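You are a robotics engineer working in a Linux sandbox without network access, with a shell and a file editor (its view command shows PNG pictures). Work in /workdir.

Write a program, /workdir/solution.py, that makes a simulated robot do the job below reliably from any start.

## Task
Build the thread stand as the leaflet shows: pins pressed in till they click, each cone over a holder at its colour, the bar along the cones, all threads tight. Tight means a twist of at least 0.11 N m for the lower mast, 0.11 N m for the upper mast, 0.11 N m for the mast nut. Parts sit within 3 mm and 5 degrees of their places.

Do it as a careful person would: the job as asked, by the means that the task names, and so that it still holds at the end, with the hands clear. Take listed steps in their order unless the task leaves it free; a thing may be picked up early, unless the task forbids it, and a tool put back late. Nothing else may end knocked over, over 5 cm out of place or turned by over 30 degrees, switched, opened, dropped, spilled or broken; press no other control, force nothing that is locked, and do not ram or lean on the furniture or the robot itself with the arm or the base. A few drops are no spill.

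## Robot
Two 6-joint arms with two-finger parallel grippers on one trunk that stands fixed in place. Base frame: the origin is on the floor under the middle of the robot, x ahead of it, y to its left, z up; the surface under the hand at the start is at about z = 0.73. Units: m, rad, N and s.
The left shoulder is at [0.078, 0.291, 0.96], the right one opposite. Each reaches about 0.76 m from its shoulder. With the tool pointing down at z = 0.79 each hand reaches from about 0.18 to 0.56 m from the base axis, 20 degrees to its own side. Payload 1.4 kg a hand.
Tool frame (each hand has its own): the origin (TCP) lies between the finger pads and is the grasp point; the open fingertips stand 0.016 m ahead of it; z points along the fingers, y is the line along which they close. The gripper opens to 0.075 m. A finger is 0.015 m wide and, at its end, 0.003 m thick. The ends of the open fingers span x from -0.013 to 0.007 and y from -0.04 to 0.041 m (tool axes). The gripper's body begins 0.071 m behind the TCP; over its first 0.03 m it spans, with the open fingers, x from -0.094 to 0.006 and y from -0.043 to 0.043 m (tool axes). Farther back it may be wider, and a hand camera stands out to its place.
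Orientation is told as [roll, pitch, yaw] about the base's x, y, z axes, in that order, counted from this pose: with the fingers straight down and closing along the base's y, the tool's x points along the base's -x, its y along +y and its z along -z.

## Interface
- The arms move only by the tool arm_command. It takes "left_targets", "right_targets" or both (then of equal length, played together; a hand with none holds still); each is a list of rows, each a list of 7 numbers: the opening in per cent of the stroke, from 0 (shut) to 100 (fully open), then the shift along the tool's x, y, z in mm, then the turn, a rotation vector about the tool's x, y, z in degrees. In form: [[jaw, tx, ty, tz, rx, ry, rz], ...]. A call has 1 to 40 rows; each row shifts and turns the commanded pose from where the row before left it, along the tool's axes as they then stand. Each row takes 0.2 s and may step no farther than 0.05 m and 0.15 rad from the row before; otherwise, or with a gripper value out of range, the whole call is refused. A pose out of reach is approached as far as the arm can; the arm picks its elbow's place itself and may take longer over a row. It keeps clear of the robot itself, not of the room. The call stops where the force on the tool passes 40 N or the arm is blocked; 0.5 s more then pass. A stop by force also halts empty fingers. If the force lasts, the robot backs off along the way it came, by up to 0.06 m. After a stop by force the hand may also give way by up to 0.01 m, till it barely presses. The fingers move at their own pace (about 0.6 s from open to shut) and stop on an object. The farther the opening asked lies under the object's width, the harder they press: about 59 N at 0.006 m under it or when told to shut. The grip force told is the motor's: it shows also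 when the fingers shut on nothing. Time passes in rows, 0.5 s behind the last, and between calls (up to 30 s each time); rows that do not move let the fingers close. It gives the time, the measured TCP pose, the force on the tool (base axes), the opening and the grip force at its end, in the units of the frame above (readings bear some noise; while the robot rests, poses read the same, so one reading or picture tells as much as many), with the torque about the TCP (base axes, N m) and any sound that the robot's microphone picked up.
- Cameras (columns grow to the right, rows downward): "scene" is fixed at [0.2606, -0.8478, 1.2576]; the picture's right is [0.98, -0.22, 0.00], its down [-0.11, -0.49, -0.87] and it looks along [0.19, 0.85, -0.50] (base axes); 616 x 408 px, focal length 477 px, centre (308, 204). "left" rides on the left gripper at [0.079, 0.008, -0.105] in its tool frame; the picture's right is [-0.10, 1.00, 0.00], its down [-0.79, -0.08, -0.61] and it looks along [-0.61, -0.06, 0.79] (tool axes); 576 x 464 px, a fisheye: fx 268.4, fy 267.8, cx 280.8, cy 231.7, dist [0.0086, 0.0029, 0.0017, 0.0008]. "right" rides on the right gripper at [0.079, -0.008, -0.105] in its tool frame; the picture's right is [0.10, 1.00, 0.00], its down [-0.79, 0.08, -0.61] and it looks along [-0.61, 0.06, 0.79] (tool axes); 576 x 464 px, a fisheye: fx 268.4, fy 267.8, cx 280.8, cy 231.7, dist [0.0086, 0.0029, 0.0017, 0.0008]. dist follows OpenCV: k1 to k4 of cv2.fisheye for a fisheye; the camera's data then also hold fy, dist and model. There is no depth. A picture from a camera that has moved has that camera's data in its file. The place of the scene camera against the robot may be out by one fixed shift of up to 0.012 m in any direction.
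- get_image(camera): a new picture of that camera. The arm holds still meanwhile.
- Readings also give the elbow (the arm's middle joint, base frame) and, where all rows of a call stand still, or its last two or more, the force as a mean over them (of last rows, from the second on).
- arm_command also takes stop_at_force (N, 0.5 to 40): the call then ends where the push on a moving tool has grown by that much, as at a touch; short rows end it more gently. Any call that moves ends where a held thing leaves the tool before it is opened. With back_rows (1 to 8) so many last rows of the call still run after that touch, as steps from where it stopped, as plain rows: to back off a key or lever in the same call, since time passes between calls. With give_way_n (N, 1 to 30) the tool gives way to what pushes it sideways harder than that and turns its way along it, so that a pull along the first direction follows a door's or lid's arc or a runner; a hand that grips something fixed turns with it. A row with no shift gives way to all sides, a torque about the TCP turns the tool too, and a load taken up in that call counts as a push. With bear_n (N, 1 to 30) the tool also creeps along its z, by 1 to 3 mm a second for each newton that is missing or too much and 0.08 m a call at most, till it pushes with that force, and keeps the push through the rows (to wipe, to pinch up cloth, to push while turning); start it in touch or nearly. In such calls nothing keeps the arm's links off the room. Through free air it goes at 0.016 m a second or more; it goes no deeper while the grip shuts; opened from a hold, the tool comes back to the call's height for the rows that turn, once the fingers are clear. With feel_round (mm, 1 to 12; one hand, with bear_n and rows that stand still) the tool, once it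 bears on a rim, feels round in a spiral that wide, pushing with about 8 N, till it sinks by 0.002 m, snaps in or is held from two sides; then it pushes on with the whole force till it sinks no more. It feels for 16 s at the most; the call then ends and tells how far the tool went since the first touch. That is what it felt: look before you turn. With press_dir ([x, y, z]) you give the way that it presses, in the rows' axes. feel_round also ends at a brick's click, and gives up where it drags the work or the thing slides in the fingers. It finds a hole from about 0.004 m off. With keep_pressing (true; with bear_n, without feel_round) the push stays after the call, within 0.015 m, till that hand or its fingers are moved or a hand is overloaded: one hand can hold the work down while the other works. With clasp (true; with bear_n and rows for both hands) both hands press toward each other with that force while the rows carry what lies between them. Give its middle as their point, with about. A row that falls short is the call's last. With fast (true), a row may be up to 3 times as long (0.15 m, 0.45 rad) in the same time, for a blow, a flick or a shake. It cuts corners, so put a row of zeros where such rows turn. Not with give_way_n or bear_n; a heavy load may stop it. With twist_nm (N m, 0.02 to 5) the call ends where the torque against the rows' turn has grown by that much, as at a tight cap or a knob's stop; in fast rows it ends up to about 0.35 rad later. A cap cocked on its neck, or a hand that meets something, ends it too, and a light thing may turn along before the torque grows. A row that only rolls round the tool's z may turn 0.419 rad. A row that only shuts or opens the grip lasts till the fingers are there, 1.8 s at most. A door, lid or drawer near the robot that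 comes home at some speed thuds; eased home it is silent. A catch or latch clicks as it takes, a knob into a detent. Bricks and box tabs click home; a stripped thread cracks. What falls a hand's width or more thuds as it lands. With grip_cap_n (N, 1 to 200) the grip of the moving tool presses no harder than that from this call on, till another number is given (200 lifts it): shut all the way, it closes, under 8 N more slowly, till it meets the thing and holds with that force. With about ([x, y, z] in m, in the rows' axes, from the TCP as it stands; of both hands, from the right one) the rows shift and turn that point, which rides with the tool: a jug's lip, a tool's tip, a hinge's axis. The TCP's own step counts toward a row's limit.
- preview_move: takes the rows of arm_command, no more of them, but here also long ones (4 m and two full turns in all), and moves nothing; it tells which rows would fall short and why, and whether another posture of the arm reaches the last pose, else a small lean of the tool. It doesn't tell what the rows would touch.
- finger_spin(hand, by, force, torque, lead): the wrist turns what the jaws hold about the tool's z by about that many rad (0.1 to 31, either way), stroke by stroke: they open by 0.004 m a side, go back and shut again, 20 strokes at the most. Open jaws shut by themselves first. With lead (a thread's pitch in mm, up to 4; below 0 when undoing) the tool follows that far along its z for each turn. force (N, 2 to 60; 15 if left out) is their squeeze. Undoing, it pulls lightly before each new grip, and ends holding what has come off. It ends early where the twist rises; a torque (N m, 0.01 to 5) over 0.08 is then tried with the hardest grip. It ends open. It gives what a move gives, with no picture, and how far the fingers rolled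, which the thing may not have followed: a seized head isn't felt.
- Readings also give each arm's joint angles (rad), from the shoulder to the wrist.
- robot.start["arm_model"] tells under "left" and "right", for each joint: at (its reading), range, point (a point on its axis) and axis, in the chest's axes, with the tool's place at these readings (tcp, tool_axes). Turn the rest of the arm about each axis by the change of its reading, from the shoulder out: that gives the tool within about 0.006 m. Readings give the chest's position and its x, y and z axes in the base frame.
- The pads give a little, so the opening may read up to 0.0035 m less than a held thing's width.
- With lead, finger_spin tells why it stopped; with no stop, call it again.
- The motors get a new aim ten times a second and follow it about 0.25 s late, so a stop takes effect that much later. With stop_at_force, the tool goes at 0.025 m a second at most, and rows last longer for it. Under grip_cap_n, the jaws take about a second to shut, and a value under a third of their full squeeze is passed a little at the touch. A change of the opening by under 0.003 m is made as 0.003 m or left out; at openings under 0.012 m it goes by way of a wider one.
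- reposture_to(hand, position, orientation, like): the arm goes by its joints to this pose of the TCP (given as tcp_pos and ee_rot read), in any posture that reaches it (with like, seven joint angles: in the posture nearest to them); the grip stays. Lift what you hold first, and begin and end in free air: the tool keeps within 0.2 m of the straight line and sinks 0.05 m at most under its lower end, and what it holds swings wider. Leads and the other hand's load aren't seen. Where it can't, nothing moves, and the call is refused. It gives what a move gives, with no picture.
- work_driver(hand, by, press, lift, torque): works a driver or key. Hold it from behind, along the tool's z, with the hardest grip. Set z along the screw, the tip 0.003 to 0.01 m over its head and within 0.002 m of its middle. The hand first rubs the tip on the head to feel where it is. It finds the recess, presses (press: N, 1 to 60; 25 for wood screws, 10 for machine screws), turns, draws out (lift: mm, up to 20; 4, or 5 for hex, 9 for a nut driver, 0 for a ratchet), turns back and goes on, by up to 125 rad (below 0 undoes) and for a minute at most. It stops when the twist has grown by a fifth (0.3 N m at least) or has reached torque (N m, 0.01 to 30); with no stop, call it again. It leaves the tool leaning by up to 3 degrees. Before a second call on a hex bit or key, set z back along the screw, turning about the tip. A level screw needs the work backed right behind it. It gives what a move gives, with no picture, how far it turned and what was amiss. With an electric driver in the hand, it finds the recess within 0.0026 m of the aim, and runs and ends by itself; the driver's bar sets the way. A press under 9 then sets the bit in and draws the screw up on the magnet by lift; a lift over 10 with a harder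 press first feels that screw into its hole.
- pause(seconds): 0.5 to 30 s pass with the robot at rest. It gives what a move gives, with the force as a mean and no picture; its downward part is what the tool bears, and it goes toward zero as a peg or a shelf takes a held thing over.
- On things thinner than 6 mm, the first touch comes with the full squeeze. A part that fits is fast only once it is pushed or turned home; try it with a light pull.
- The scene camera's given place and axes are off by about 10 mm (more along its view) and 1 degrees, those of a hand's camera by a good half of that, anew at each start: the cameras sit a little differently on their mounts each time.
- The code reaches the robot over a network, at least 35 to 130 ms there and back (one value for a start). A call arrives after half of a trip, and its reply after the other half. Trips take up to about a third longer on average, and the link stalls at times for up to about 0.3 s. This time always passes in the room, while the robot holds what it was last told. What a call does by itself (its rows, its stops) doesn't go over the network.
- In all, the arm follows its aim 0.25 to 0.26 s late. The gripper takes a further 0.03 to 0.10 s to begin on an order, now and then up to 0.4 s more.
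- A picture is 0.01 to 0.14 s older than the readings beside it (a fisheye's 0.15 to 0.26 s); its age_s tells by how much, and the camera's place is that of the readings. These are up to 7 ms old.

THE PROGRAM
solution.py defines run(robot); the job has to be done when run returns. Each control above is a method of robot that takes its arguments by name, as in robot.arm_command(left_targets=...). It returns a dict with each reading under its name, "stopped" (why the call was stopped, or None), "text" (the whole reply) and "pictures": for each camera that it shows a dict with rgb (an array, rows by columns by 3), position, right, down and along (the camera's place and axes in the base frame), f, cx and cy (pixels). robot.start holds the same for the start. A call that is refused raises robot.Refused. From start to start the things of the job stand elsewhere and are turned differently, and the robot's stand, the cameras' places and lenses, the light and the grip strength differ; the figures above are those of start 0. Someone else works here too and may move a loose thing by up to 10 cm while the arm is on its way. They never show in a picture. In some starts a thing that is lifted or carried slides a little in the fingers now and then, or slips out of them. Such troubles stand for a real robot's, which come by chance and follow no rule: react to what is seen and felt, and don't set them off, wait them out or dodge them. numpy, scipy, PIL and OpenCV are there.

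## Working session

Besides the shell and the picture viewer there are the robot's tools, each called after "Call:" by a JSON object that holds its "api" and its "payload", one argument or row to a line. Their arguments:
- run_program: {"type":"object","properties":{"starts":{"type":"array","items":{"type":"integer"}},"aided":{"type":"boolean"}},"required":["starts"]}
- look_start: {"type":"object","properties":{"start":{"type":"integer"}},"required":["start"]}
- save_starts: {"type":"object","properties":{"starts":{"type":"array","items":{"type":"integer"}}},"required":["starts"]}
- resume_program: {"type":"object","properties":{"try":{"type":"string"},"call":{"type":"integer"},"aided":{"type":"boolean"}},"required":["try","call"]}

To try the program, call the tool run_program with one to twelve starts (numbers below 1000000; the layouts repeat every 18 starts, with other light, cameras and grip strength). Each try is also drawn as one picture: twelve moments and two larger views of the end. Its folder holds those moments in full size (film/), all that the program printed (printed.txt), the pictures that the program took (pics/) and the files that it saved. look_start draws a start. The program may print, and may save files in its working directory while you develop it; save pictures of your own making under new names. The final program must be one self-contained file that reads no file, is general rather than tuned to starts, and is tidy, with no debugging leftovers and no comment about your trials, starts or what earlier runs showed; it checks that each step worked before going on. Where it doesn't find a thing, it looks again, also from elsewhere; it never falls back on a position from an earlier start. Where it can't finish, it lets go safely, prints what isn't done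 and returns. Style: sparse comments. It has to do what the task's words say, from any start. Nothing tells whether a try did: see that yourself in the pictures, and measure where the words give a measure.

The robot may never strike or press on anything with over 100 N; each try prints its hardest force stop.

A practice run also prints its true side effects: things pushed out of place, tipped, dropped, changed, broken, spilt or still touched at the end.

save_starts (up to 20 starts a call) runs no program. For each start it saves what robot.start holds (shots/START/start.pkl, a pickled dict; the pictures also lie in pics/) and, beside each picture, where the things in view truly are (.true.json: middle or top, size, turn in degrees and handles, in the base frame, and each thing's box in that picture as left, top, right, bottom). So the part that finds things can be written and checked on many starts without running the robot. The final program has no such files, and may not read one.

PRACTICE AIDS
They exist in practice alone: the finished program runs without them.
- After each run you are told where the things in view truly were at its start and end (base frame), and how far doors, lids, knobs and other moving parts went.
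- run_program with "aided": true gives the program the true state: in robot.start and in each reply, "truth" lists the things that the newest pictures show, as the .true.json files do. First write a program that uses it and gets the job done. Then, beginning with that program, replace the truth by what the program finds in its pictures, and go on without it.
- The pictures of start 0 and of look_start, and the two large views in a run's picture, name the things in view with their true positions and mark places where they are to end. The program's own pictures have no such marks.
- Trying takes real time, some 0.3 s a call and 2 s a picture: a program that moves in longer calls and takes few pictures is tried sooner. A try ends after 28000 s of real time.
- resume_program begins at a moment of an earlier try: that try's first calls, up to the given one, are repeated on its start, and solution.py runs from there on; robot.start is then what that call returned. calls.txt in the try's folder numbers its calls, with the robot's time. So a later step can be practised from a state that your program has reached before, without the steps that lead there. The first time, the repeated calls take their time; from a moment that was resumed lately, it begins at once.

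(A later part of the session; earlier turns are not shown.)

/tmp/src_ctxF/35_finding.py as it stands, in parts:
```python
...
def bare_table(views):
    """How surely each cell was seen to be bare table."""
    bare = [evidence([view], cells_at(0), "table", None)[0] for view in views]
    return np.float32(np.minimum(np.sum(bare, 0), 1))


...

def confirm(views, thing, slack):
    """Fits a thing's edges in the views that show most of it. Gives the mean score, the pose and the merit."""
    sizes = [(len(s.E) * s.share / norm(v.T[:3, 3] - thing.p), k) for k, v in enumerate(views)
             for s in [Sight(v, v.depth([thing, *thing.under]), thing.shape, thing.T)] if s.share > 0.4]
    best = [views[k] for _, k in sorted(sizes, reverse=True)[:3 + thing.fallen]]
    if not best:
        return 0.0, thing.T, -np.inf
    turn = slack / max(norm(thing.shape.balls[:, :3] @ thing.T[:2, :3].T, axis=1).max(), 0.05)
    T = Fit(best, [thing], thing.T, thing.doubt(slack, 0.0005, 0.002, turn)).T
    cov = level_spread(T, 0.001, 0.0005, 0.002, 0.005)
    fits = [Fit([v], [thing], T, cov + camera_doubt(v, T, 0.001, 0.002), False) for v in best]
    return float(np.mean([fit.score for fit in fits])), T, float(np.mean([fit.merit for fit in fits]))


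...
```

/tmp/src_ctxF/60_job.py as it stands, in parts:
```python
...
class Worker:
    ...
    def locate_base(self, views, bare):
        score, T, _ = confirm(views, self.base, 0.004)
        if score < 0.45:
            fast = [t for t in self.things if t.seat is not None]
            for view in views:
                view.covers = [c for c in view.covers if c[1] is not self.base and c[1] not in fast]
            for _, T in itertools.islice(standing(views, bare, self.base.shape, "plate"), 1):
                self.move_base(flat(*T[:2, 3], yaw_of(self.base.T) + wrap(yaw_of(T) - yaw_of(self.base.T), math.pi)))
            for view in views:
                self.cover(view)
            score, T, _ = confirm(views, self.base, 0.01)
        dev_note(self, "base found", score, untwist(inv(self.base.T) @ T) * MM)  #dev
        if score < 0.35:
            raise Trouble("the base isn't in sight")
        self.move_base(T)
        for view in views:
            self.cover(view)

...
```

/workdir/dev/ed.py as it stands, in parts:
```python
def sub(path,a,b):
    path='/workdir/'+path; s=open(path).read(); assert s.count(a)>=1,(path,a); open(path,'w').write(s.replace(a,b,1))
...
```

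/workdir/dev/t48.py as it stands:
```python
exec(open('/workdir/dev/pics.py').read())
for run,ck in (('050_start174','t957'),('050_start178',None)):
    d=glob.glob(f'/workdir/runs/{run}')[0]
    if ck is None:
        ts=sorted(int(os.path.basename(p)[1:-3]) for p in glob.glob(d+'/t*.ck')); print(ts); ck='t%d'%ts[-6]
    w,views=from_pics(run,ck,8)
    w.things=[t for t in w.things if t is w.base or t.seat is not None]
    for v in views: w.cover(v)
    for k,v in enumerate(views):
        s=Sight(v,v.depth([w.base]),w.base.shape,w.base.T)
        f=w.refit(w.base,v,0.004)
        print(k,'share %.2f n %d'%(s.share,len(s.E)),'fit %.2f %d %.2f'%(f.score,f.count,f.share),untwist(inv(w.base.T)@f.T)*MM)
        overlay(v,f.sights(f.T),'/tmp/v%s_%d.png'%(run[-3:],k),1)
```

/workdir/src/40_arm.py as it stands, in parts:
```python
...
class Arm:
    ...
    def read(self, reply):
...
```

View /tmp/a.png

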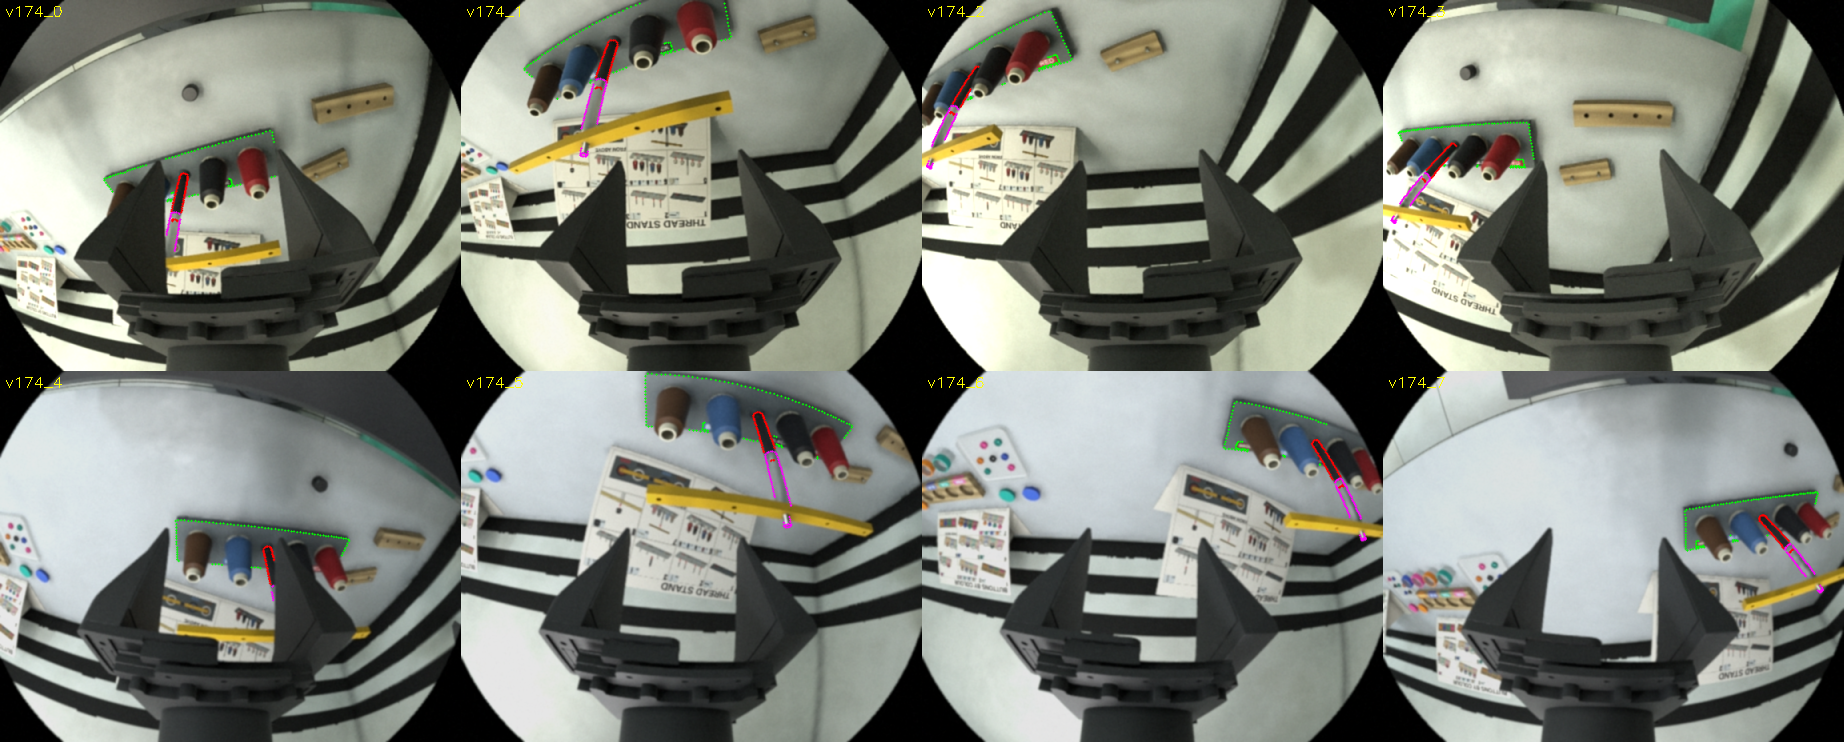

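```bash
cd /workdir; cat dev/ed.py; python3 - <<'EOF'
exec(open('dev/ed.py').read())
sub('src/35_finding.py','def confirm(views, thing, slack):','def confirm(views, thing, slack, share=0.4):')
sub('src/35_finding.py','if s.share > 0.4]','if s.share > share]')
sub('src/60_job.py','confirm(views, self.base, 0.004)','confirm(views, self.base, 0.004, 0.15)')
sub('src/60_job.py','confirm(views, self.base, 0.01)','confirm(views, self.base, 0.01, 0.15)')
EOF
cat >> dev/t48.py <<'EOF'
    w.robot=type('R',(),dict(n=0,known={})); w.locate_base(views,bare_table(views))
EOF
python3 dev/t48.py | grep found; grep -n "Trouble\|DROP\|MARK\|missing\|guess\|close\|rescue\|passes" runs/050_start172/out.txt | sed -n '1,200p' | cut -c1-170 | awk 'NR>=25'
```

```text
def sub(path,a,b):
    path='/workdir/'+path; s=open(path).read(); assert s.count(a)>=1,(path,a); open(path,'w').write(s.replace(a,b,1))
def between(path,a,b,new):
    path='/workdir/'+path; s=open(path).read(); i=s.index(a); j=s.index(b,i+1) if b else len(s); open(path,'w').write(s[:i]+new+s[j:])
  #0 base found 0.76 [-1.3   0.07 -0.18 -0.   -0.01 -0.04]
  #0 base found 0.73 [ 0.84  0.39 -0.22 -0.   -0.01  0.12]
152:  #342 close spool pin [ 0.28  0.12 -0.33  0.39  0.61  0.  ] score 0.93 n 43 share 0.62 ([0.575, 0.09], 0.73, -117.0, 90)
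153:  #342 close spool pin [ 0.24  0.21 -0.37  0.38  0.62  0.  ] score 0.65 n 41 share 0.59 ([0.575, 0.09], 0.73, -117.0, 90)
154:  #342 rescue spool pin 1.30 ('left', 1.9192508957621426, array([-14.79,   0.  ,  12.17]), np.float64(0.0278), array([-0.,  1., -0.]))
157:  #355 passes 0.59 [(0.35, array([ 0.45, -0.09,  0.88]))]
170:MARK s3 spool pin t=0 checkpoint s3 call 383 real 501 cpu 95
182:MARK s4 lower mast t=0 checkpoint s4 call 406 real 520 cpu 96
198:MARK s5 upper mast t=0 checkpoint s5 call 475 real 608 cpu 98
202:DROP upper mast row 2 of 22 hand [0.63 0.13 0.91]
203:Trouble: the upper mast slipped out of the fingers.
210:    cone hold 0.73 [306. 339. 730.] 13;    cone hold 0.73 [327. 231. 730.] 12;    cone hold 0.74 [388. 361. 730.] 14;    cone hold 0.74 [375. 122. 730.] 9;    mast nu
214:    cone hold 0.77 [327. 230. 730.] 11;    cone hold 0.75 [306. 339. 730.] 13;    cone hold 0.74 [387. 360. 730.] 14;    cone hold 0.77 [374. 122. 730.] 10;    mast n
215:  #521 guess upper mast 0.74 [593.81 195.42 748.12] 102.72
216:  #521 guess upper mast 0.65 [575.47 192.79 745.3 ] 81.22
217:  #521 guess upper mast 0.45 [599.36 214.29 738.66] 90.79
218:  #521 guess upper mast 0.42 [550.26 186.88 776.06] 0.01
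219:  #521 guess upper mast 0.41 [202.18  25.39 776.01] 0.01
220:  #521 guess upper mast 0.41 [569.88 212.67 745.07] 99.04
221:  #526 close upper mast 0.47 14.96 [590.61 194.71 749.88] [-0.94 -0.23 -0.25]
222:  #526 close upper mast 0.38 6.86 [577.74 192.21 744.68] [0.95 0.26 0.14]
223:  #526 close upper mast 0.27 -2.90 [604.86 219.54 739.02] [ 0.29 -0.96 -0.01]
224:  #526 close upper mast 0.08 -21.60 [571.94 208.52 738.57] [0.42 0.91 0.01]
225:  #526 close upper mast 0.36 4.83 [578.45 192.62 744.26] [0.95 0.25 0.21]
226:  #526 close upper mast 0.45 11.42 [571.22 191.49 740.75] [0.95 0.23 0.23]
227:  #526 close upper mast [-4.09  0.89  2.8   1.26  1.64  0.27] score 0.50 n 90 share 0.81 ([0.59, 0.184], 0.723, 106.0, 104)
228:  #526 close upper mast [-3.72  0.74  3.09  1.23  1.62  0.26] score 0.42 n 90 share 0.81 ([0.59, 0.184], 0.723, 106.0, 104)
229:  #530 close upper mast 0.17 -13.50 [555.65 190.74 776.14] [0. 0. 1.]
230:  #530 close upper mast [ 5.43  3.94  0.27  0.01 -0.    0.  ] score 0.21 n 103 share 0.93 ([0.59, 0.184], 0.723, 106.0, 104)
231:  #530 close upper mast [ 5.43  3.8   0.12  0.    0.   -0.  ] score 0.13 n 107 share 0.96 ([0.59, 0.184], 0.723, 106.0, 104)
232:  #534 close upper mast 0.08 -19.22 [197.8   18.47 776.06] [ 0. -0.  1.]
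233:  #534 close upper mast [-4.49 -6.88  0.16  0.01  0.   -0.01] score 0.06 n 70 share 0.62 ([0.59, 0.184], 0.723, 106.0, 104)
234:  #534 close upper mast [-4.49 -6.89 -0.03  0.01  0.   -0.01] score 0.11 n 111 share 1.00 ([0.59, 0.184], 0.723, 106.0, 104)
235:  #538 close upper mast 0.16 -9.83 [566.6  208.61 744.94] [-0.69 -0.7  -0.16]
236:  #538 close upper mast 0.20 -6.79 [559.08 199.9  742.82] [0.76 0.63 0.16]
237:  #538 close upper mast 0.16 -9.52 [556.11 187.34 740.27] [0.75 0.64 0.17]
238:  #538 close upper mast [ -0.11  -8.36  -0.15 -10.19   0.08  -1.49] score 0.23 n 70 share 0.72 ([0.59, 0.184], 0.723, 106.0, 104)
239:  #538 close upper mast [  0.25  -8.16  -0.09 -10.2    0.09  -1.51] score 0.18 n 71 share 0.71 ([0.59, 0.184], 0.723, 106.0, 104)
243:    cone hold 0.74 [327. 229. 730.] 12;    cone hold 0.75 [306. 339. 730.] 13;    cone hold 0.74 [388. 360. 730.] 14;    cone hold 0.77 [374. 122. 730.] 10;    mast n
244:  #555 guess upper mast 0.72 [ 235.17 -613.5   776.03] 0.02
245:  #555 guess upper mast 0.71 [577.28 192.66 745.27] 81.50
246:  #555 guess upper mast 0.58 [ 238.37 -647.91  739.02] 89.60
247:  #555 guess upper mast 0.58 [ 236.68 -618.95  738.97] 90.25
248:  #555 guess upper mast 0.58 [ 239.97 -647.12  776.03] 0.01
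249:  #555 guess upper mast 0.57 [ 169.91 -397.34  776.02] 0.01
250:  #559 close upper mast 0.33 3.13 [ 224.03 -609.07  776.02] [0. 0. 1.]
251:  #559 close upper mast [ 4.51 11.65  0.12  0.01  0.01 -0.01] score 0.08 n 110 share 1.00 ([0.59, 0.184], 0.723, 106.0, 104)
252:  #559 close upper mast [ 4.45 11.16 -0.02  0.01  0.01  0.01] score 0.57 n 112 share 1.00 ([0.59, 0.184], 0.723, 106.0, 104)
253:  #564 close upper mast 0.34 3.22 [575.89 192.2  745.38] [0.95 0.25 0.16]
254:  #564 close upper mast 0.40 9.05 [590.21 197.38 747.22] [-0.95 -0.29 -0.16]
255:  #564 close upper mast 0.31 0.77 [603.24 200.94 749.79] [-0.95 -0.28 -0.16]
256:  #564 close upper mast [ 0.37  6.18  2.42  5.12 -0.52 -0.73] score 0.27 n 94 share 0.85 ([0.59, 0.184], 0.723, 106.0, 104)
257:  #564 close upper mast [ 0.3   5.79  2.48  5.13 -0.52 -0.72] score 0.52 n 92 share 0.82 ([0.59, 0.184], 0.723, 106.0, 104)
258:  #565 close upper mast 0.45 16.28 [ 239.32 -652.41  739.28] [-0.1   0.99  0.01]
259:  #565 close upper mast 0.44 13.10 [ 237.38 -626.03  739.11] [ 0.1 -1.  -0. ]
260:  #565 close upper mast 0.44 15.83 [ 239.71 -657.18  738.6 ] [-0.1  1.  -0. ]
261:  #565 close upper mast 0.43 12.39 [ 238.18 -635.5   738.71] [ 0.1 -1.   0. ]
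262:  #565 close upper mast 0.43 12.47 [ 237.96 -634.93  739.26] [ 0.1 -1.  -0. ]
263:  #565 close upper mast 0.42 11.94 [ 236.64 -620.19  739.3 ] [ 0.1  -1.   -0.01]
264:  #565 close upper mast [ 0.02  0.85 -4.56  1.54 -0.4  -0.01] score 0.00 n 0 share 0.00 ([0.59, 0.184], 0.723, 106.0, 104)
265:  #565 close upper mast [ 0.02  0.85 -4.56  1.54 -0.4  -0.01] score 0.00 n 0 share 0.00 ([0.59, 0.184], 0.723, 106.0, 104)
266:  #565 close upper mast [ 0.02  0.85 -4.56  1.54 -0.4  -0.01] score 0.00 n 0 share 0.00 ([0.59, 0.184], 0.723, 106.0, 104)
267:  #565 close upper mast [ 0.02  0.85 -4.56  1.54 -0.4  -0.01] score 0.00 n 0 share 0.00 ([0.59, 0.184], 0.723, 106.0, 104)
268:  #565 close upper mast [ 0.02  0.85 -4.56  1.54 -0.4  -0.01] score 0.00 n 0 share 0.00 ([0.59, 0.184], 0.723, 106.0, 104)
269:  #565 close upper mast [ 0.02  0.85 -4.56  1.54 -0.4  -0.01] score 0.00 n 0 share 0.00 ([0.59, 0.184], 0.723, 106.0, 104)
270:  #565 close upper mast [ 0.02  0.85 -4.56  1.54 -0.4  -0.01] score 0.00 n 0 share 0.00 ([0.59, 0.184], 0.723, 106.0, 104)
271:  #565 close upper mast [-0.33  1.24 -4.84  1.56 -0.38  0.  ] score 0.33 n 112 share 1.00 ([0.59, 0.184], 0.723, 106.0, 104)
272:  #565 close upper mast [-0.11  0.47 -4.64  1.53 -0.39 -0.02] score 0.75 n 111 share 1.00 ([0.59, 0.184], 0.723, 106.0, 104)
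273:  #565 close upper mast [ 0.02  0.85 -4.56  1.54 -0.4  -0.01] score 0.00 n 0 share 0.00 ([0.59, 0.184], 0.723, 106.0, 104)
274:  #565 close upper mast [ 0.02  0.85 -4.56  1.54 -0.4  -0.01] score 0.00 n 0 share 0.00 ([0.59, 0.184], 0.723, 106.0, 104)
275:  #565 close upper mast [ 0.02  0.85 -4.56  1.54 -0.4  -0.01] score 0.00 n 0 share 0.00 ([0.59, 0.184], 0.723, 106.0, 104)
276:  #565 close upper mast [ 0.02  0.85 -4.56  1.54 -0.4  -0.01] score 0.00 n 0 share 0.00 ([0.59, 0.184], 0.723, 106.0, 104)
277:  #565 close upper mast [ 0.02  0.85 -4.56  1.54 -0.4  -0.01] score 0.00 n 0 share 0.00 ([0.59, 0.184], 0.723, 106.0, 104)
278:  #565 close upper mast [ 0.02  0.85 -4.56  1.54 -0.4  -0.01] score 0.00 n 0 share 0.00 ([0.59, 0.184], 0.723, 106.0, 104)
279:  #565 close upper mast [ 0.01  0.83 -4.59  1.53 -0.4  -0.01] score 0.26 n 111 share 1.00 ([0.59, 0.184], 0.723, 106.0, 104)
280:  #565 close upper mast 0.55 16.64 [ 239.42 -645.96  776.05] [ 0. -0.  1.]
281:  #565 close upper mast [ 1.16  0.56  0.02  0.01 -0.    0.  ] score 0.00 n 0 share 0.00 ([0.59, 0.184], 0.723, 106.0, 104)
282:  #565 close upper mast [ 1.16  0.56  0.02  0.01 -0.    0.  ] score 0.00 n 0 share 0.00 ([0.59, 0.184], 0.723, 106.0, 104)
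283:  #565 close upper mast [ 1.16  0.56  0.02  0.01 -0.    0.  ] score 0.00 n 0 share 0.00 ([0.59, 0.184], 0.723, 106.0, 104)
284:  #565 close upper mast [ 1.16  0.56  0.02  0.01 -0.    0.  ] score 0.00 n 0 share 0.00 ([0.59, 0.184], 0.723, 106.0, 104)
285:  #565 close upper mast [ 1.16  0.56  0.02  0.01 -0.    0.  ] score 0.00 n 0 share 0.00 ([0.59, 0.184], 0.723, 106.0, 104)
286:  #565 close upper mast [ 1.16  0.56  0.02  0.01 -0.    0.  ] score 0.00 n 0 share 0.00 ([0.59, 0.184], 0.723, 106.0, 104)
287:  #565 close upper mast [ 1.16  0.56  0.02  0.01 -0.    0.  ] score 0.00 n 0 share 0.00 ([0.59, 0.184], 0.723, 106.0, 104)
288:  #565 close upper mast [ 1.19  0.38 -0.01  0.01 -0.    0.01] score 0.32 n 112 share 1.00 ([0.59, 0.184], 0.723, 106.0, 104)
289:  #565 close upper mast [0.95 0.52 0.48 0.   0.02 0.  ] score 0.83 n 45 share 0.40 ([0.59, 0.184], 0.723, 106.0, 104)
290:  #565 close upper mast [ 1.16  0.56  0.02  0.01 -0.    0.  ] score 0.00 n 0 share 0.00 ([0.59, 0.184], 0.723, 106.0, 104)
291:  #565 close upper mast [ 1.16  0.56  0.02  0.01 -0.    0.  ] score 0.00 n 0 share 0.00 ([0.59, 0.184], 0.723, 106.0, 104)
292:  #565 close upper mast [ 1.16  0.56  0.02  0.01 -0.    0.  ] score 0.00 n 0 share 0.00 ([0.59, 0.184], 0.723, 106.0, 104)
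293:  #565 close upper mast [ 1.16  0.56  0.02  0.01 -0.    0.  ] score 0.00 n 0 share 0.00 ([0.59, 0.184], 0.723, 106.0, 104)
294:  #565 close upper mast [ 1.16  0.56  0.02  0.01 -0.    0.  ] score 0.00 n 0 share 0.00 ([0.59, 0.184], 0.723, 106.0, 104)
295:  #565 close upper mast [ 1.16  0.56  0.02  0.01 -0.    0.  ] score 0.00 n 0 share 0.00 ([0.59, 0.184], 0.723, 106.0, 104)
296:  #565 close upper mast [ 1.19  0.29  0.04 -0.01 -0.    0.01] score 0.55 n 111 share 1.00 ([0.59, 0.184], 0.723, 106.0, 104)
298:  #565 rescue upper mast -inf None
299:Trouble: the upper mast can't be taken from where it lies.
306:    cone hold 0.69 [306. 339. 730.] 13;    cone hold 0.72 [388. 360. 730.] 14;    cone hold 0.72 [327. 231. 730.] 12;    cone hold 0.75 [375. 122. 730.] 9;    mast nu
307:  #584 close upper mast 0.34 3.85 [ 244.11 -645.05  776.05] [-0.01 -0.    1.  ]
308:  #584 close upper mast [ 0.98 -4.93  0.   -0.29 -0.09 -0.  ] score 0.00 n 0 share 0.00 ([0.59, 0.184], 0.723, 106.0, 104)
309:  #584 close upper mast [ 0.98 -4.93  0.   -0.29 -0.09 -0.  ] score 0.00 n 0 share 0.00 ([0.59, 0.184], 0.723, 106.0, 104)
310:  #584 close upper mast [ 0.98 -4.93  0.   -0.29 -0.09 -0.  ] score 0.00 n 0 share 0.00 ([0.59, 0.184], 0.723, 106.0, 104)
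311:  #584 close upper mast [ 0.98 -4.93  0.   -0.29 -0.09 -0.  ] score 0.00 n 0 share 0.00 ([0.59, 0.184], 0.723, 106.0, 104)
312:  #584 close upper mast [ 0.98 -4.93  0.   -0.29 -0.09 -0.  ] score 0.00 n 0 share 0.00 ([0.59, 0.184], 0.723, 106.0, 104)
313:  #584 close upper mast [ 0.98 -4.93  0.   -0.29 -0.09 -0.  ] score 0.00 n 0 share 0.00 ([0.59, 0.184], 0.723, 106.0, 104)
314:  #584 close upper mast [ 0.98 -4.93  0.   -0.29 -0.09 -0.  ] score 0.00 n 0 share 0.00 ([0.59, 0.184], 0.723, 106.0, 104)
315:  #584 close upper mast [ 1.14 -5.02 -0.13 -0.3  -0.1   0.  ] score 0.33 n 110 share 1.00 ([0.59, 0.184], 0.723, 106.0, 104)
319:    cone hold 0.79 [327. 230. 730.] 11;    cone hold 0.73 [306. 338. 730.] 13;    cone hold 0.74 [387. 360. 730.] 14;    cone hold 0.80 [374. 122. 730.] 11;    mast n
320:  #601 guess upper mast 0.78 [592.11 195.43 749.85] 102.11
321:  #601 guess upper mast 0.65 [580.23 193.13 750.08] 86.41
322:  #601 guess upper mast 0.53 [553.79 190.46 759.13] 110.95
323:  #601 guess upper mast 0.51 [573.54 194.87 754.58] 72.14
324:  #601 guess upper mast 0.47 [599.77 214.25 738.41] 90.81
325:  #601 guess upper mast 0.42 [209.03 -11.97 776.03] 0.00
326:  #606 close upper mast 0.54 21.31 [590.3  194.98 751.06] [-0.94 -0.23 -0.24]
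327:  #606 close upper mast 0.29 -0.96 [584.14 194.3  750.15] [0.99 0.11 0.08]
328:  #606 close upper mast 0.12 -19.69 [578.79 205.89 754.82] [-0.95 -0.01  0.3 ]
329:  #606 close upper mast 0.27 -3.37 [604.62 216.74 738.76] [ 0.32 -0.95 -0.01]
330:  #606 close upper mast 0.12 -17.51 [578.91 222.93 738.45] [0.41 0.91 0.01]
331:  #606 close upper mast 0.38 7.61 [580.69 191.82 746.81] [0.95 0.21 0.23]
332:  #606 close upper mast 0.36 4.16 [560.68 187.21 743.56] [0.94 0.24 0.23]
333:  #606 close upper mast [-2.98  0.26  1.77  0.25  1.68  0.05] score 0.56 n 90 share 0.81 ([0.59, 0.184], 0.723, 106.0, 104)
334:  #606 close upper mast [-3.13  0.18  1.54  0.21  1.69  0.05] score 0.49 n 92 share 0.83 ([0.59, 0.184], 0.723, 106.0, 104)
335:  #606 rescue upper mast 1.26 ('left', -1.2114746979845397, array([8.97, 0.  , 9.8 ]), np.float64(0.0572), array([0., 1., 0.]))
338:  #613 passes 0.59 [(0.35, array([0.45, 0.07, 0.88]))]
354:MARK s6 cone holder t=0 checkpoint s6 call 675 real 1052 cpu 240
365:MARK s7 cone holder t=0 checkpoint s7 call 697 real 1071 cpu 242
376:MARK s8 cone holder t=0 checkpoint s8 call 719 real 1100 cpu 246
387:MARK s9 cone holder t=0 checkpoint s9 call 741 real 1122 cpu 248
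391:DROP cone holder row 5 of 23 hand [0.4  0.22 0.83]
392:Trouble: the cone holder slipped out of the fingers.
397:    brown thr 0.77 [ 430. -502.  730.] 4;    blue thre 0.85 [ 374. -376.  730.] 1;    black thr 0.85 [ 473. -399.  730.] 3;    red threa 0.84 [ 331. -450.  730.] 1;  
410:MARK s10 brown thread cone t=0 checkpoint s10 call 795 real 1185 cpu 259
414:DROP brown thread cone row 0 of 36 hand [ 0.45 -0.5   0.89]
415:Trouble: the brown thread cone slipped out of the fingers.
420:    blue thre 0.86 [ 374. -376.  730.] 1;    black thr 0.84 [ 473. -399.  730.] 4;    red threa 0.84 [ 332. -450.  730.] 1;    thread gu 0.81 [305.   0. 730.] 7;    p
422:    blue thre 0.89 [ 375. -376.  730.] 2;    black thr 0.85 [ 472. -399.  730.] 4;    red threa 0.88 [ 332. -450.  730.] 1;    thread gu 0.86 [305.   1. 730.] 7;    p
423:  #842 guess brown thread cone 0.75 [ 423.97 -497.64  775.51] 0.03
424:  #842 guess brown thread cone 0.68 [ 423.89 -497.52  775.6 ] 0.03
425:  #842 guess brown thread cone 0.63 [ 431.12 -509.95  755.65] 96.49
426:  #842 guess brown thread cone 0.62 [ 436.16 -518.86  755.14] 95.85
427:  #842 guess brown thread cone 0.49 [ 437.94 -517.88  755.43] 96.15
428:  #842 guess brown thread cone 0.40 [ 439.46 -520.88  754.79] 96.06
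429:  #846 close brown thread cone 0.68 62.74 [ 420.58 -497.44  776.57] [0. 0. 1.]
430:  #846 close brown thread cone 0.68 61.86 [ 420.56 -497.43  776.57] [0. 0. 1.]
431:  #846 close brown thread cone 0.14 -17.58 [ 425.19 -512.35  755.63] [ 0.41 -0.9  -0.11]
432:  #846 close brown thread cone 0.14 -18.43 [ 431.25 -521.27  756.04] [-0.58  0.81 -0.1 ]
433:  #846 close brown thread cone [-0.03 -3.45  1.53 -0.07 -0.07 -0.05] score 0.68 n 181 share 1.00 ([0.422, -0.501], 0.73, 142.0, 0)
434:  #846 close brown thread cone [-0.13 -3.14  1.19 -0.04 -0.06 -0.05] score 0.67 n 150 share 0.83 ([0.422, -0.501], 0.73, 142.0, 0)
452:MARK s11 blue thread cone t=0 checkpoint s11 call 887 real 1327 cpu 296
455:Trouble: the blue thread cone isn't where it was.
460:    blue thre 0.82 [ 413. -427.  730.] 2;    black thr 0.84 [ 473. -399.  730.] 4;    red threa 0.83 [ 331. -450.  730.] 1;    thread gu 0.81 [305.   0. 730.] 7;    p
473:MARK s12 black thread cone t=0 checkpoint s12 call 929 real 1373 cpu 308
484:MARK s13 red thread cone t=0 checkpoint s13 call 952 real 1392 cpu 310
495:MARK s14 thread guide bar t=0 checkpoint s14 call 973 real 1409 cpu 311
507:MARK s15 mast nut t=0 checkpoint s15 call 1001 real 1445 cpu 313
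512:DROP mast nut row 4 of 22 hand [ 0.33 -0.23  0.91]
513:Trouble: the mast nut slipped out of the fingers.
518:    pin block 0.66 [492. 156. 730.] 11;    peg board 0.68 [634. 208. 730.] 11;  #1030 missing ['mast nut']
520:    pin block 0.64 [491. 156. 730.] 11;    peg board 0.65 [634. 208. 730.] 11;  #1048 missing ['mast nut']
521:  #1048 guess mast nut 1.11 [ 342.25 -227.06  740.9 ] 0.00
522:  #1048 guess mast nut 0.91 [ 341.87 -226.97  740.55] 179.95
523:  #1048 guess mast nut 0.86 [ 340.73 -225.1   743.46] 90.07
524:  #1048 guess mast nut 0.74 [ 340.49 -225.28  743.58] 90.06
525:  #1048 guess mast nut 0.70 [ 341.91 -226.16  743.38] 89.87
526:  #1048 guess mast nut 0.69 [ 342.29 -225.34  743.52] 90.18
527:  #1052 close mast nut 0.40 5.60 [ 340.83 -228.27  741.17] [ 0. -0.  1.]
528:  #1052 close mast nut 0.35 3.67 [ 339.67 -227.73  739.71] [ 0. -0. -1.]
529:  #1052 close mast nut 0.28 -1.01 [ 342.08 -229.93  743.22] [-0.76  0.65  0.  ]
530:  #1052 close mast nut 0.28 -1.66 [ 339.55 -229.86  742.36] [ 0.66 -0.75 -0.  ]
531:  #1052 close mast nut 0.28 -0.42 [ 339.64 -228.98  743.68] [0.53 0.85 0.  ]
532:  #1052 close mast nut [-1.59 -1.21  0.42  0.    0.   -0.  ] score 0.43 n 55 share 1.00 ([0.345, -0.23], 0.73, -127.0, 0)
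533:  #1052 close mast nut [-1.44 -1.23  0.39  0.01 -0.   -0.  ] score 0.38 n 55 share 1.00 ([0.345, -0.23], 0.73, -127.0, 0)
534:  #1056 close mast nut 0.19 -5.86 [401.91 -50.83 762.11] [-0.91 -0.41 -0.  ]
535:  #1056 close mast nut 0.13 -11.31 [413.9  -46.54 762.69] [0.58 0.81 0.  ]
536:  #1056 close mast nut 0.15 -10.08 [415.17 -46.02 762.78] [0.8  0.61 0.  ]
537:  #1056 close mast nut 0.19 -7.87 [401.64 -51.66 762.02] [0.92 0.4  0.  ]
538:  #1056 close mast nut [ 0.58  6.6   3.67  5.93 -0.05  0.02] score 0.22 n 55 share 1.00 ([0.345, -0.23], 0.73, -127.0, 0)
539:  #1056 close mast nut [ 0.3   6.64  3.33  5.94 -0.03  0.02] score 0.16 n 55 share 1.00 ([0.345, -0.23], 0.73, -127.0, 0)
541:    pin block 0.63 [492. 156. 730.] 11;    peg board 0.65 [633. 209. 730.] 11;  #1074 missing ['mast nut']
542:  #1074 guess mast nut 1.12 [ 342.37 -226.89  740.82] 0.00
```

```bash
cd /workdir; grep -oh "mast nut [01]\.[0-9]* \[" runs/04[4-9]_*/out.txt runs/050_*/out.txt | awk '{print $3}' | sort | uniq -c | tr '\n' ' '; echo; grep -h "sight mast nut" runs/04[4-9]_*/out.txt runs/050_*/out.txt | grep -o "score [0-9.]*" | awk '{print $2}' | sort | tr '\n' ' '; echo; ls runs/050_start172/o | grep -E "^10(52|7[0-9])"; cat dev/crop.py; grep -n "mast nut" runs/050_start172/out.txt | grep -v "guess\|\[-\? *[0-9.-]* .*score" | tail -40 | cut -c1-150
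```

```text
      1 0.33       1 0.34       1 0.55       2 0.59       1 0.62       2 0.63       2 0.64       5 0.65       5 0.66      11 0.67       2 0.68       7 0.69       6 0.70       4 0.71       4 0.72       3 0.73       7 0.74      13 0.75      18 0.76      33 0.77      25 0.78      28 0.79      25 0.80      26 0.81      26 0.82       9 0.83      13 0.84       2 0.85       4 0.86       1 0.87       1 0.89       1 0.90       1 0.91       5 0.92       3 0.93       1 0.94       1 0.95       1 0.96       1 1.00       1 1.08       2 1.10       2 1.11       4 1.12       1 1.13 
0.03 0.43 0.46 0.47 0.47 0.47 0.48 0.49 0.49 0.49 0.49 0.49 0.51 0.51 0.51 0.52 0.52 0.52 0.52 0.52 0.52 0.52 0.53 0.53 0.53 0.54 0.54 0.54 0.54 0.55 0.55 0.55 0.55 0.55 0.56 0.56 0.56 0.56 0.57 0.57 0.57 0.57 0.57 0.57 0.57 0.57 0.58 0.58 0.58 0.58 0.58 0.58 0.59 0.59 0.59 0.59 0.59 0.59 0.60 0.60 0.60 0.60 0.60 0.60 0.60 0.61 0.61 0.61 0.61 0.62 0.62 0.62 0.62 0.62 0.63 0.63 0.63 0.63 0.63 0.67 0.71 0.74 
1052_close.jpg
1078_close.jpg
"""crop.py RUN half names...: overlays cropped round their green dots -> /tmp/a.png"""
import cv2,numpy as np,sys,glob
d=glob.glob('/workdir/runs/'+sys.argv[1]+'*')[0]+'/o/'; h=int(sys.argv[2]); ims=[]
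for n in sys.argv[3:]:
    im=cv2.copyMakeBorder(cv2.imread(d+n+'.jpg'),h,h,h,h,0); I=im.astype(int)
    g=(I[...,1]-I[...,0]>90)&(I[...,1]-I[...,2]>90); cy,cx=[int(np.median(v)) for v in np.nonzero(g)]
    c=cv2.resize(im[cy-h:cy+h,cx-h:cx+h],(380,380),interpolation=cv2.INTER_CUBIC); cv2.putText(c,n,(5,16),0,.5,(0,255,255),1); ims.append(c)
while len(ims)>4 and len(ims)%4: ims.append(ims[0]*0)
cv2.imwrite('/tmp/a.png',np.vstack([np.hstack(ims[i:i+4]) for i in range(0,len(ims),4)]))
608:    pin block 0.64 [492. 157. 730.] 11;    peg board 0.66 [633. 209. 730.] 12;  #1186 missing ['mast nut']
615:  #1190 close mast nut 0.43 7.18 [ 340.69 -228.44  741.24] [ 0. -0.  1.]
616:  #1190 close mast nut 0.37 4.51 [ 340.45 -228.85  740.4 ] [ 0.  0. -1.]
617:  #1190 close mast nut 0.31 0.15 [ 340.78 -229.2   743.27] [-0.76  0.65 -0.  ]
618:  #1190 close mast nut 0.29 -0.94 [ 341.86 -230.17  743.59] [ 0.76 -0.64  0.  ]
619:  #1190 close mast nut 0.36 3.39 [ 338.91 -231.05  742.97] [-0.67 -0.74 -0.  ]
622:  #1194 close mast nut 0.21 -4.71 [ 393.11 -180.78  762.69] [ 0.14 -0.99  0.  ]
623:  #1194 close mast nut 0.24 -3.01 [ 374.59 -187.24  761.89] [-0.01  1.   -0.  ]
624:  #1194 close mast nut 0.19 -7.05 [ 391.61 -181.21  762.73] [-0.1  1.  -0. ]
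625:  #1194 close mast nut 0.20 -6.55 [ 394.56 -184.89  762.59] [-0.24  0.97 -0.  ]
628:  #1198 close mast nut 0.13 -11.69 [ 407.99 -264.03  762.72] [0.53 0.85 0.  ]
629:  #1198 close mast nut 0.20 -5.69 [ 400.18 -275.79  762.23] [-0.58 -0.82 -0.01]
630:  #1198 close mast nut 0.14 -8.59 [ 413.58 -259.04  762.73] [-0.63 -0.78 -0.  ]
634:    pin block 0.62 [492. 157. 730.] 11;    peg board 0.65 [634. 209. 730.] 11;  #1216 missing ['mast nut']
641:  #1220 close mast nut 0.45 8.18 [ 340.64 -228.39  741.02] [-0. -0.  1.]
642:  #1220 close mast nut 0.38 5.36 [ 340.5  -228.57  740.5 ] [ 0.    0.01 -1.  ]
643:  #1220 close mast nut 0.33 1.53 [ 340.61 -228.38  742.05] [ 0.66 -0.75  0.  ]
644:  #1220 close mast nut 0.37 3.73 [ 338.75 -231.03  742.95] [-0.68 -0.73 -0.  ]
645:  #1220 close mast nut 0.28 -1.24 [ 340.34 -227.67  743.28] [0.56 0.83 0.  ]
648:  #1224 close mast nut 0.21 -4.68 [ 392.99 -180.79  762.68] [ 0.08 -1.   -0.  ]
649:  #1224 close mast nut 0.20 -6.61 [ 395.46 -159.26  763.33] [-0.01  1.    0.  ]
650:  #1224 close mast nut 0.23 -3.49 [ 374.39 -185.89  762.19] [-0.02  1.    0.  ]
653:  #1228 close mast nut 0.21 -5.32 [ 390.48 -201.27  762.35] [0.17 0.99 0.  ]
654:  #1228 close mast nut 0.29 -0.45 [ 391.85 -207.57  762.55] [-0.09 -1.    0.  ]
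655:  #1228 close mast nut 0.26 -2.08 [ 392.64 -184.18  762.47] [-0.13 -0.99 -0.  ]
658:Trouble: the mast nut isn't in sight.
663:    pin block 0.63 [491. 156. 730.] 11;    peg board 0.67 [633. 208. 730.] 11;  #1247 missing ['mast nut']
665:    pin block 0.64 [492. 156. 730.] 11;    peg board 0.66 [633. 208. 730.] 11;  #1265 missing ['mast nut']
672:  #1269 close mast nut 0.45 7.96 [ 340.58 -228.43  740.93] [-0. -0.  1.]
673:  #1269 close mast nut 0.33 2.18 [ 340.28 -228.58  738.99] [ 0.01 -0.   -1.  ]
674:  #1269 close mast nut 0.31 0.71 [ 340.58 -229.13  743.21] [-0.76  0.65  0.  ]
675:  #1269 close mast nut 0.24 -3.02 [ 340.89 -229.47  743.84] [ 0.75 -0.67 -0.  ]
676:  #1269 close mast nut 0.31 0.78 [ 339.68 -229.63  744.08] [0.68 0.73 0.01]
680:    pin block 0.62 [492. 157. 730.] 11;    peg board 0.65 [634. 209. 730.] 11;  #1287 missing ['mast nut']
687:  #1291 close mast nut 0.47 9.37 [ 340.2  -228.81  740.61] [ 0. -0.  1.]
688:  #1291 close mast nut 0.36 4.45 [ 340.35 -228.78  740.42] [ 0.  0. -1.]
689:  #1291 close mast nut 0.28 -1.19 [ 340.6  -227.54  743.03] [ 0.54  0.84 -0.  ]
690:  #1291 close mast nut 0.28 -0.52 [ 339.29 -228.32  743.02] [ 0.75 -0.66  0.01]
691:  #1291 close mast nut 0.27 -1.42 [ 341.94 -230.62  743.81] [-0.75  0.66 -0.01]
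694:  #1291 plan 1.54 ('right', 'mast nut', 0.35, 0.24888367105343948)
```

```bash
cd /workdir; python3 dev/crop.py 050_start172 70 1052_close 1078_close 1190_close 1291_close
```

```text
(no output)
```

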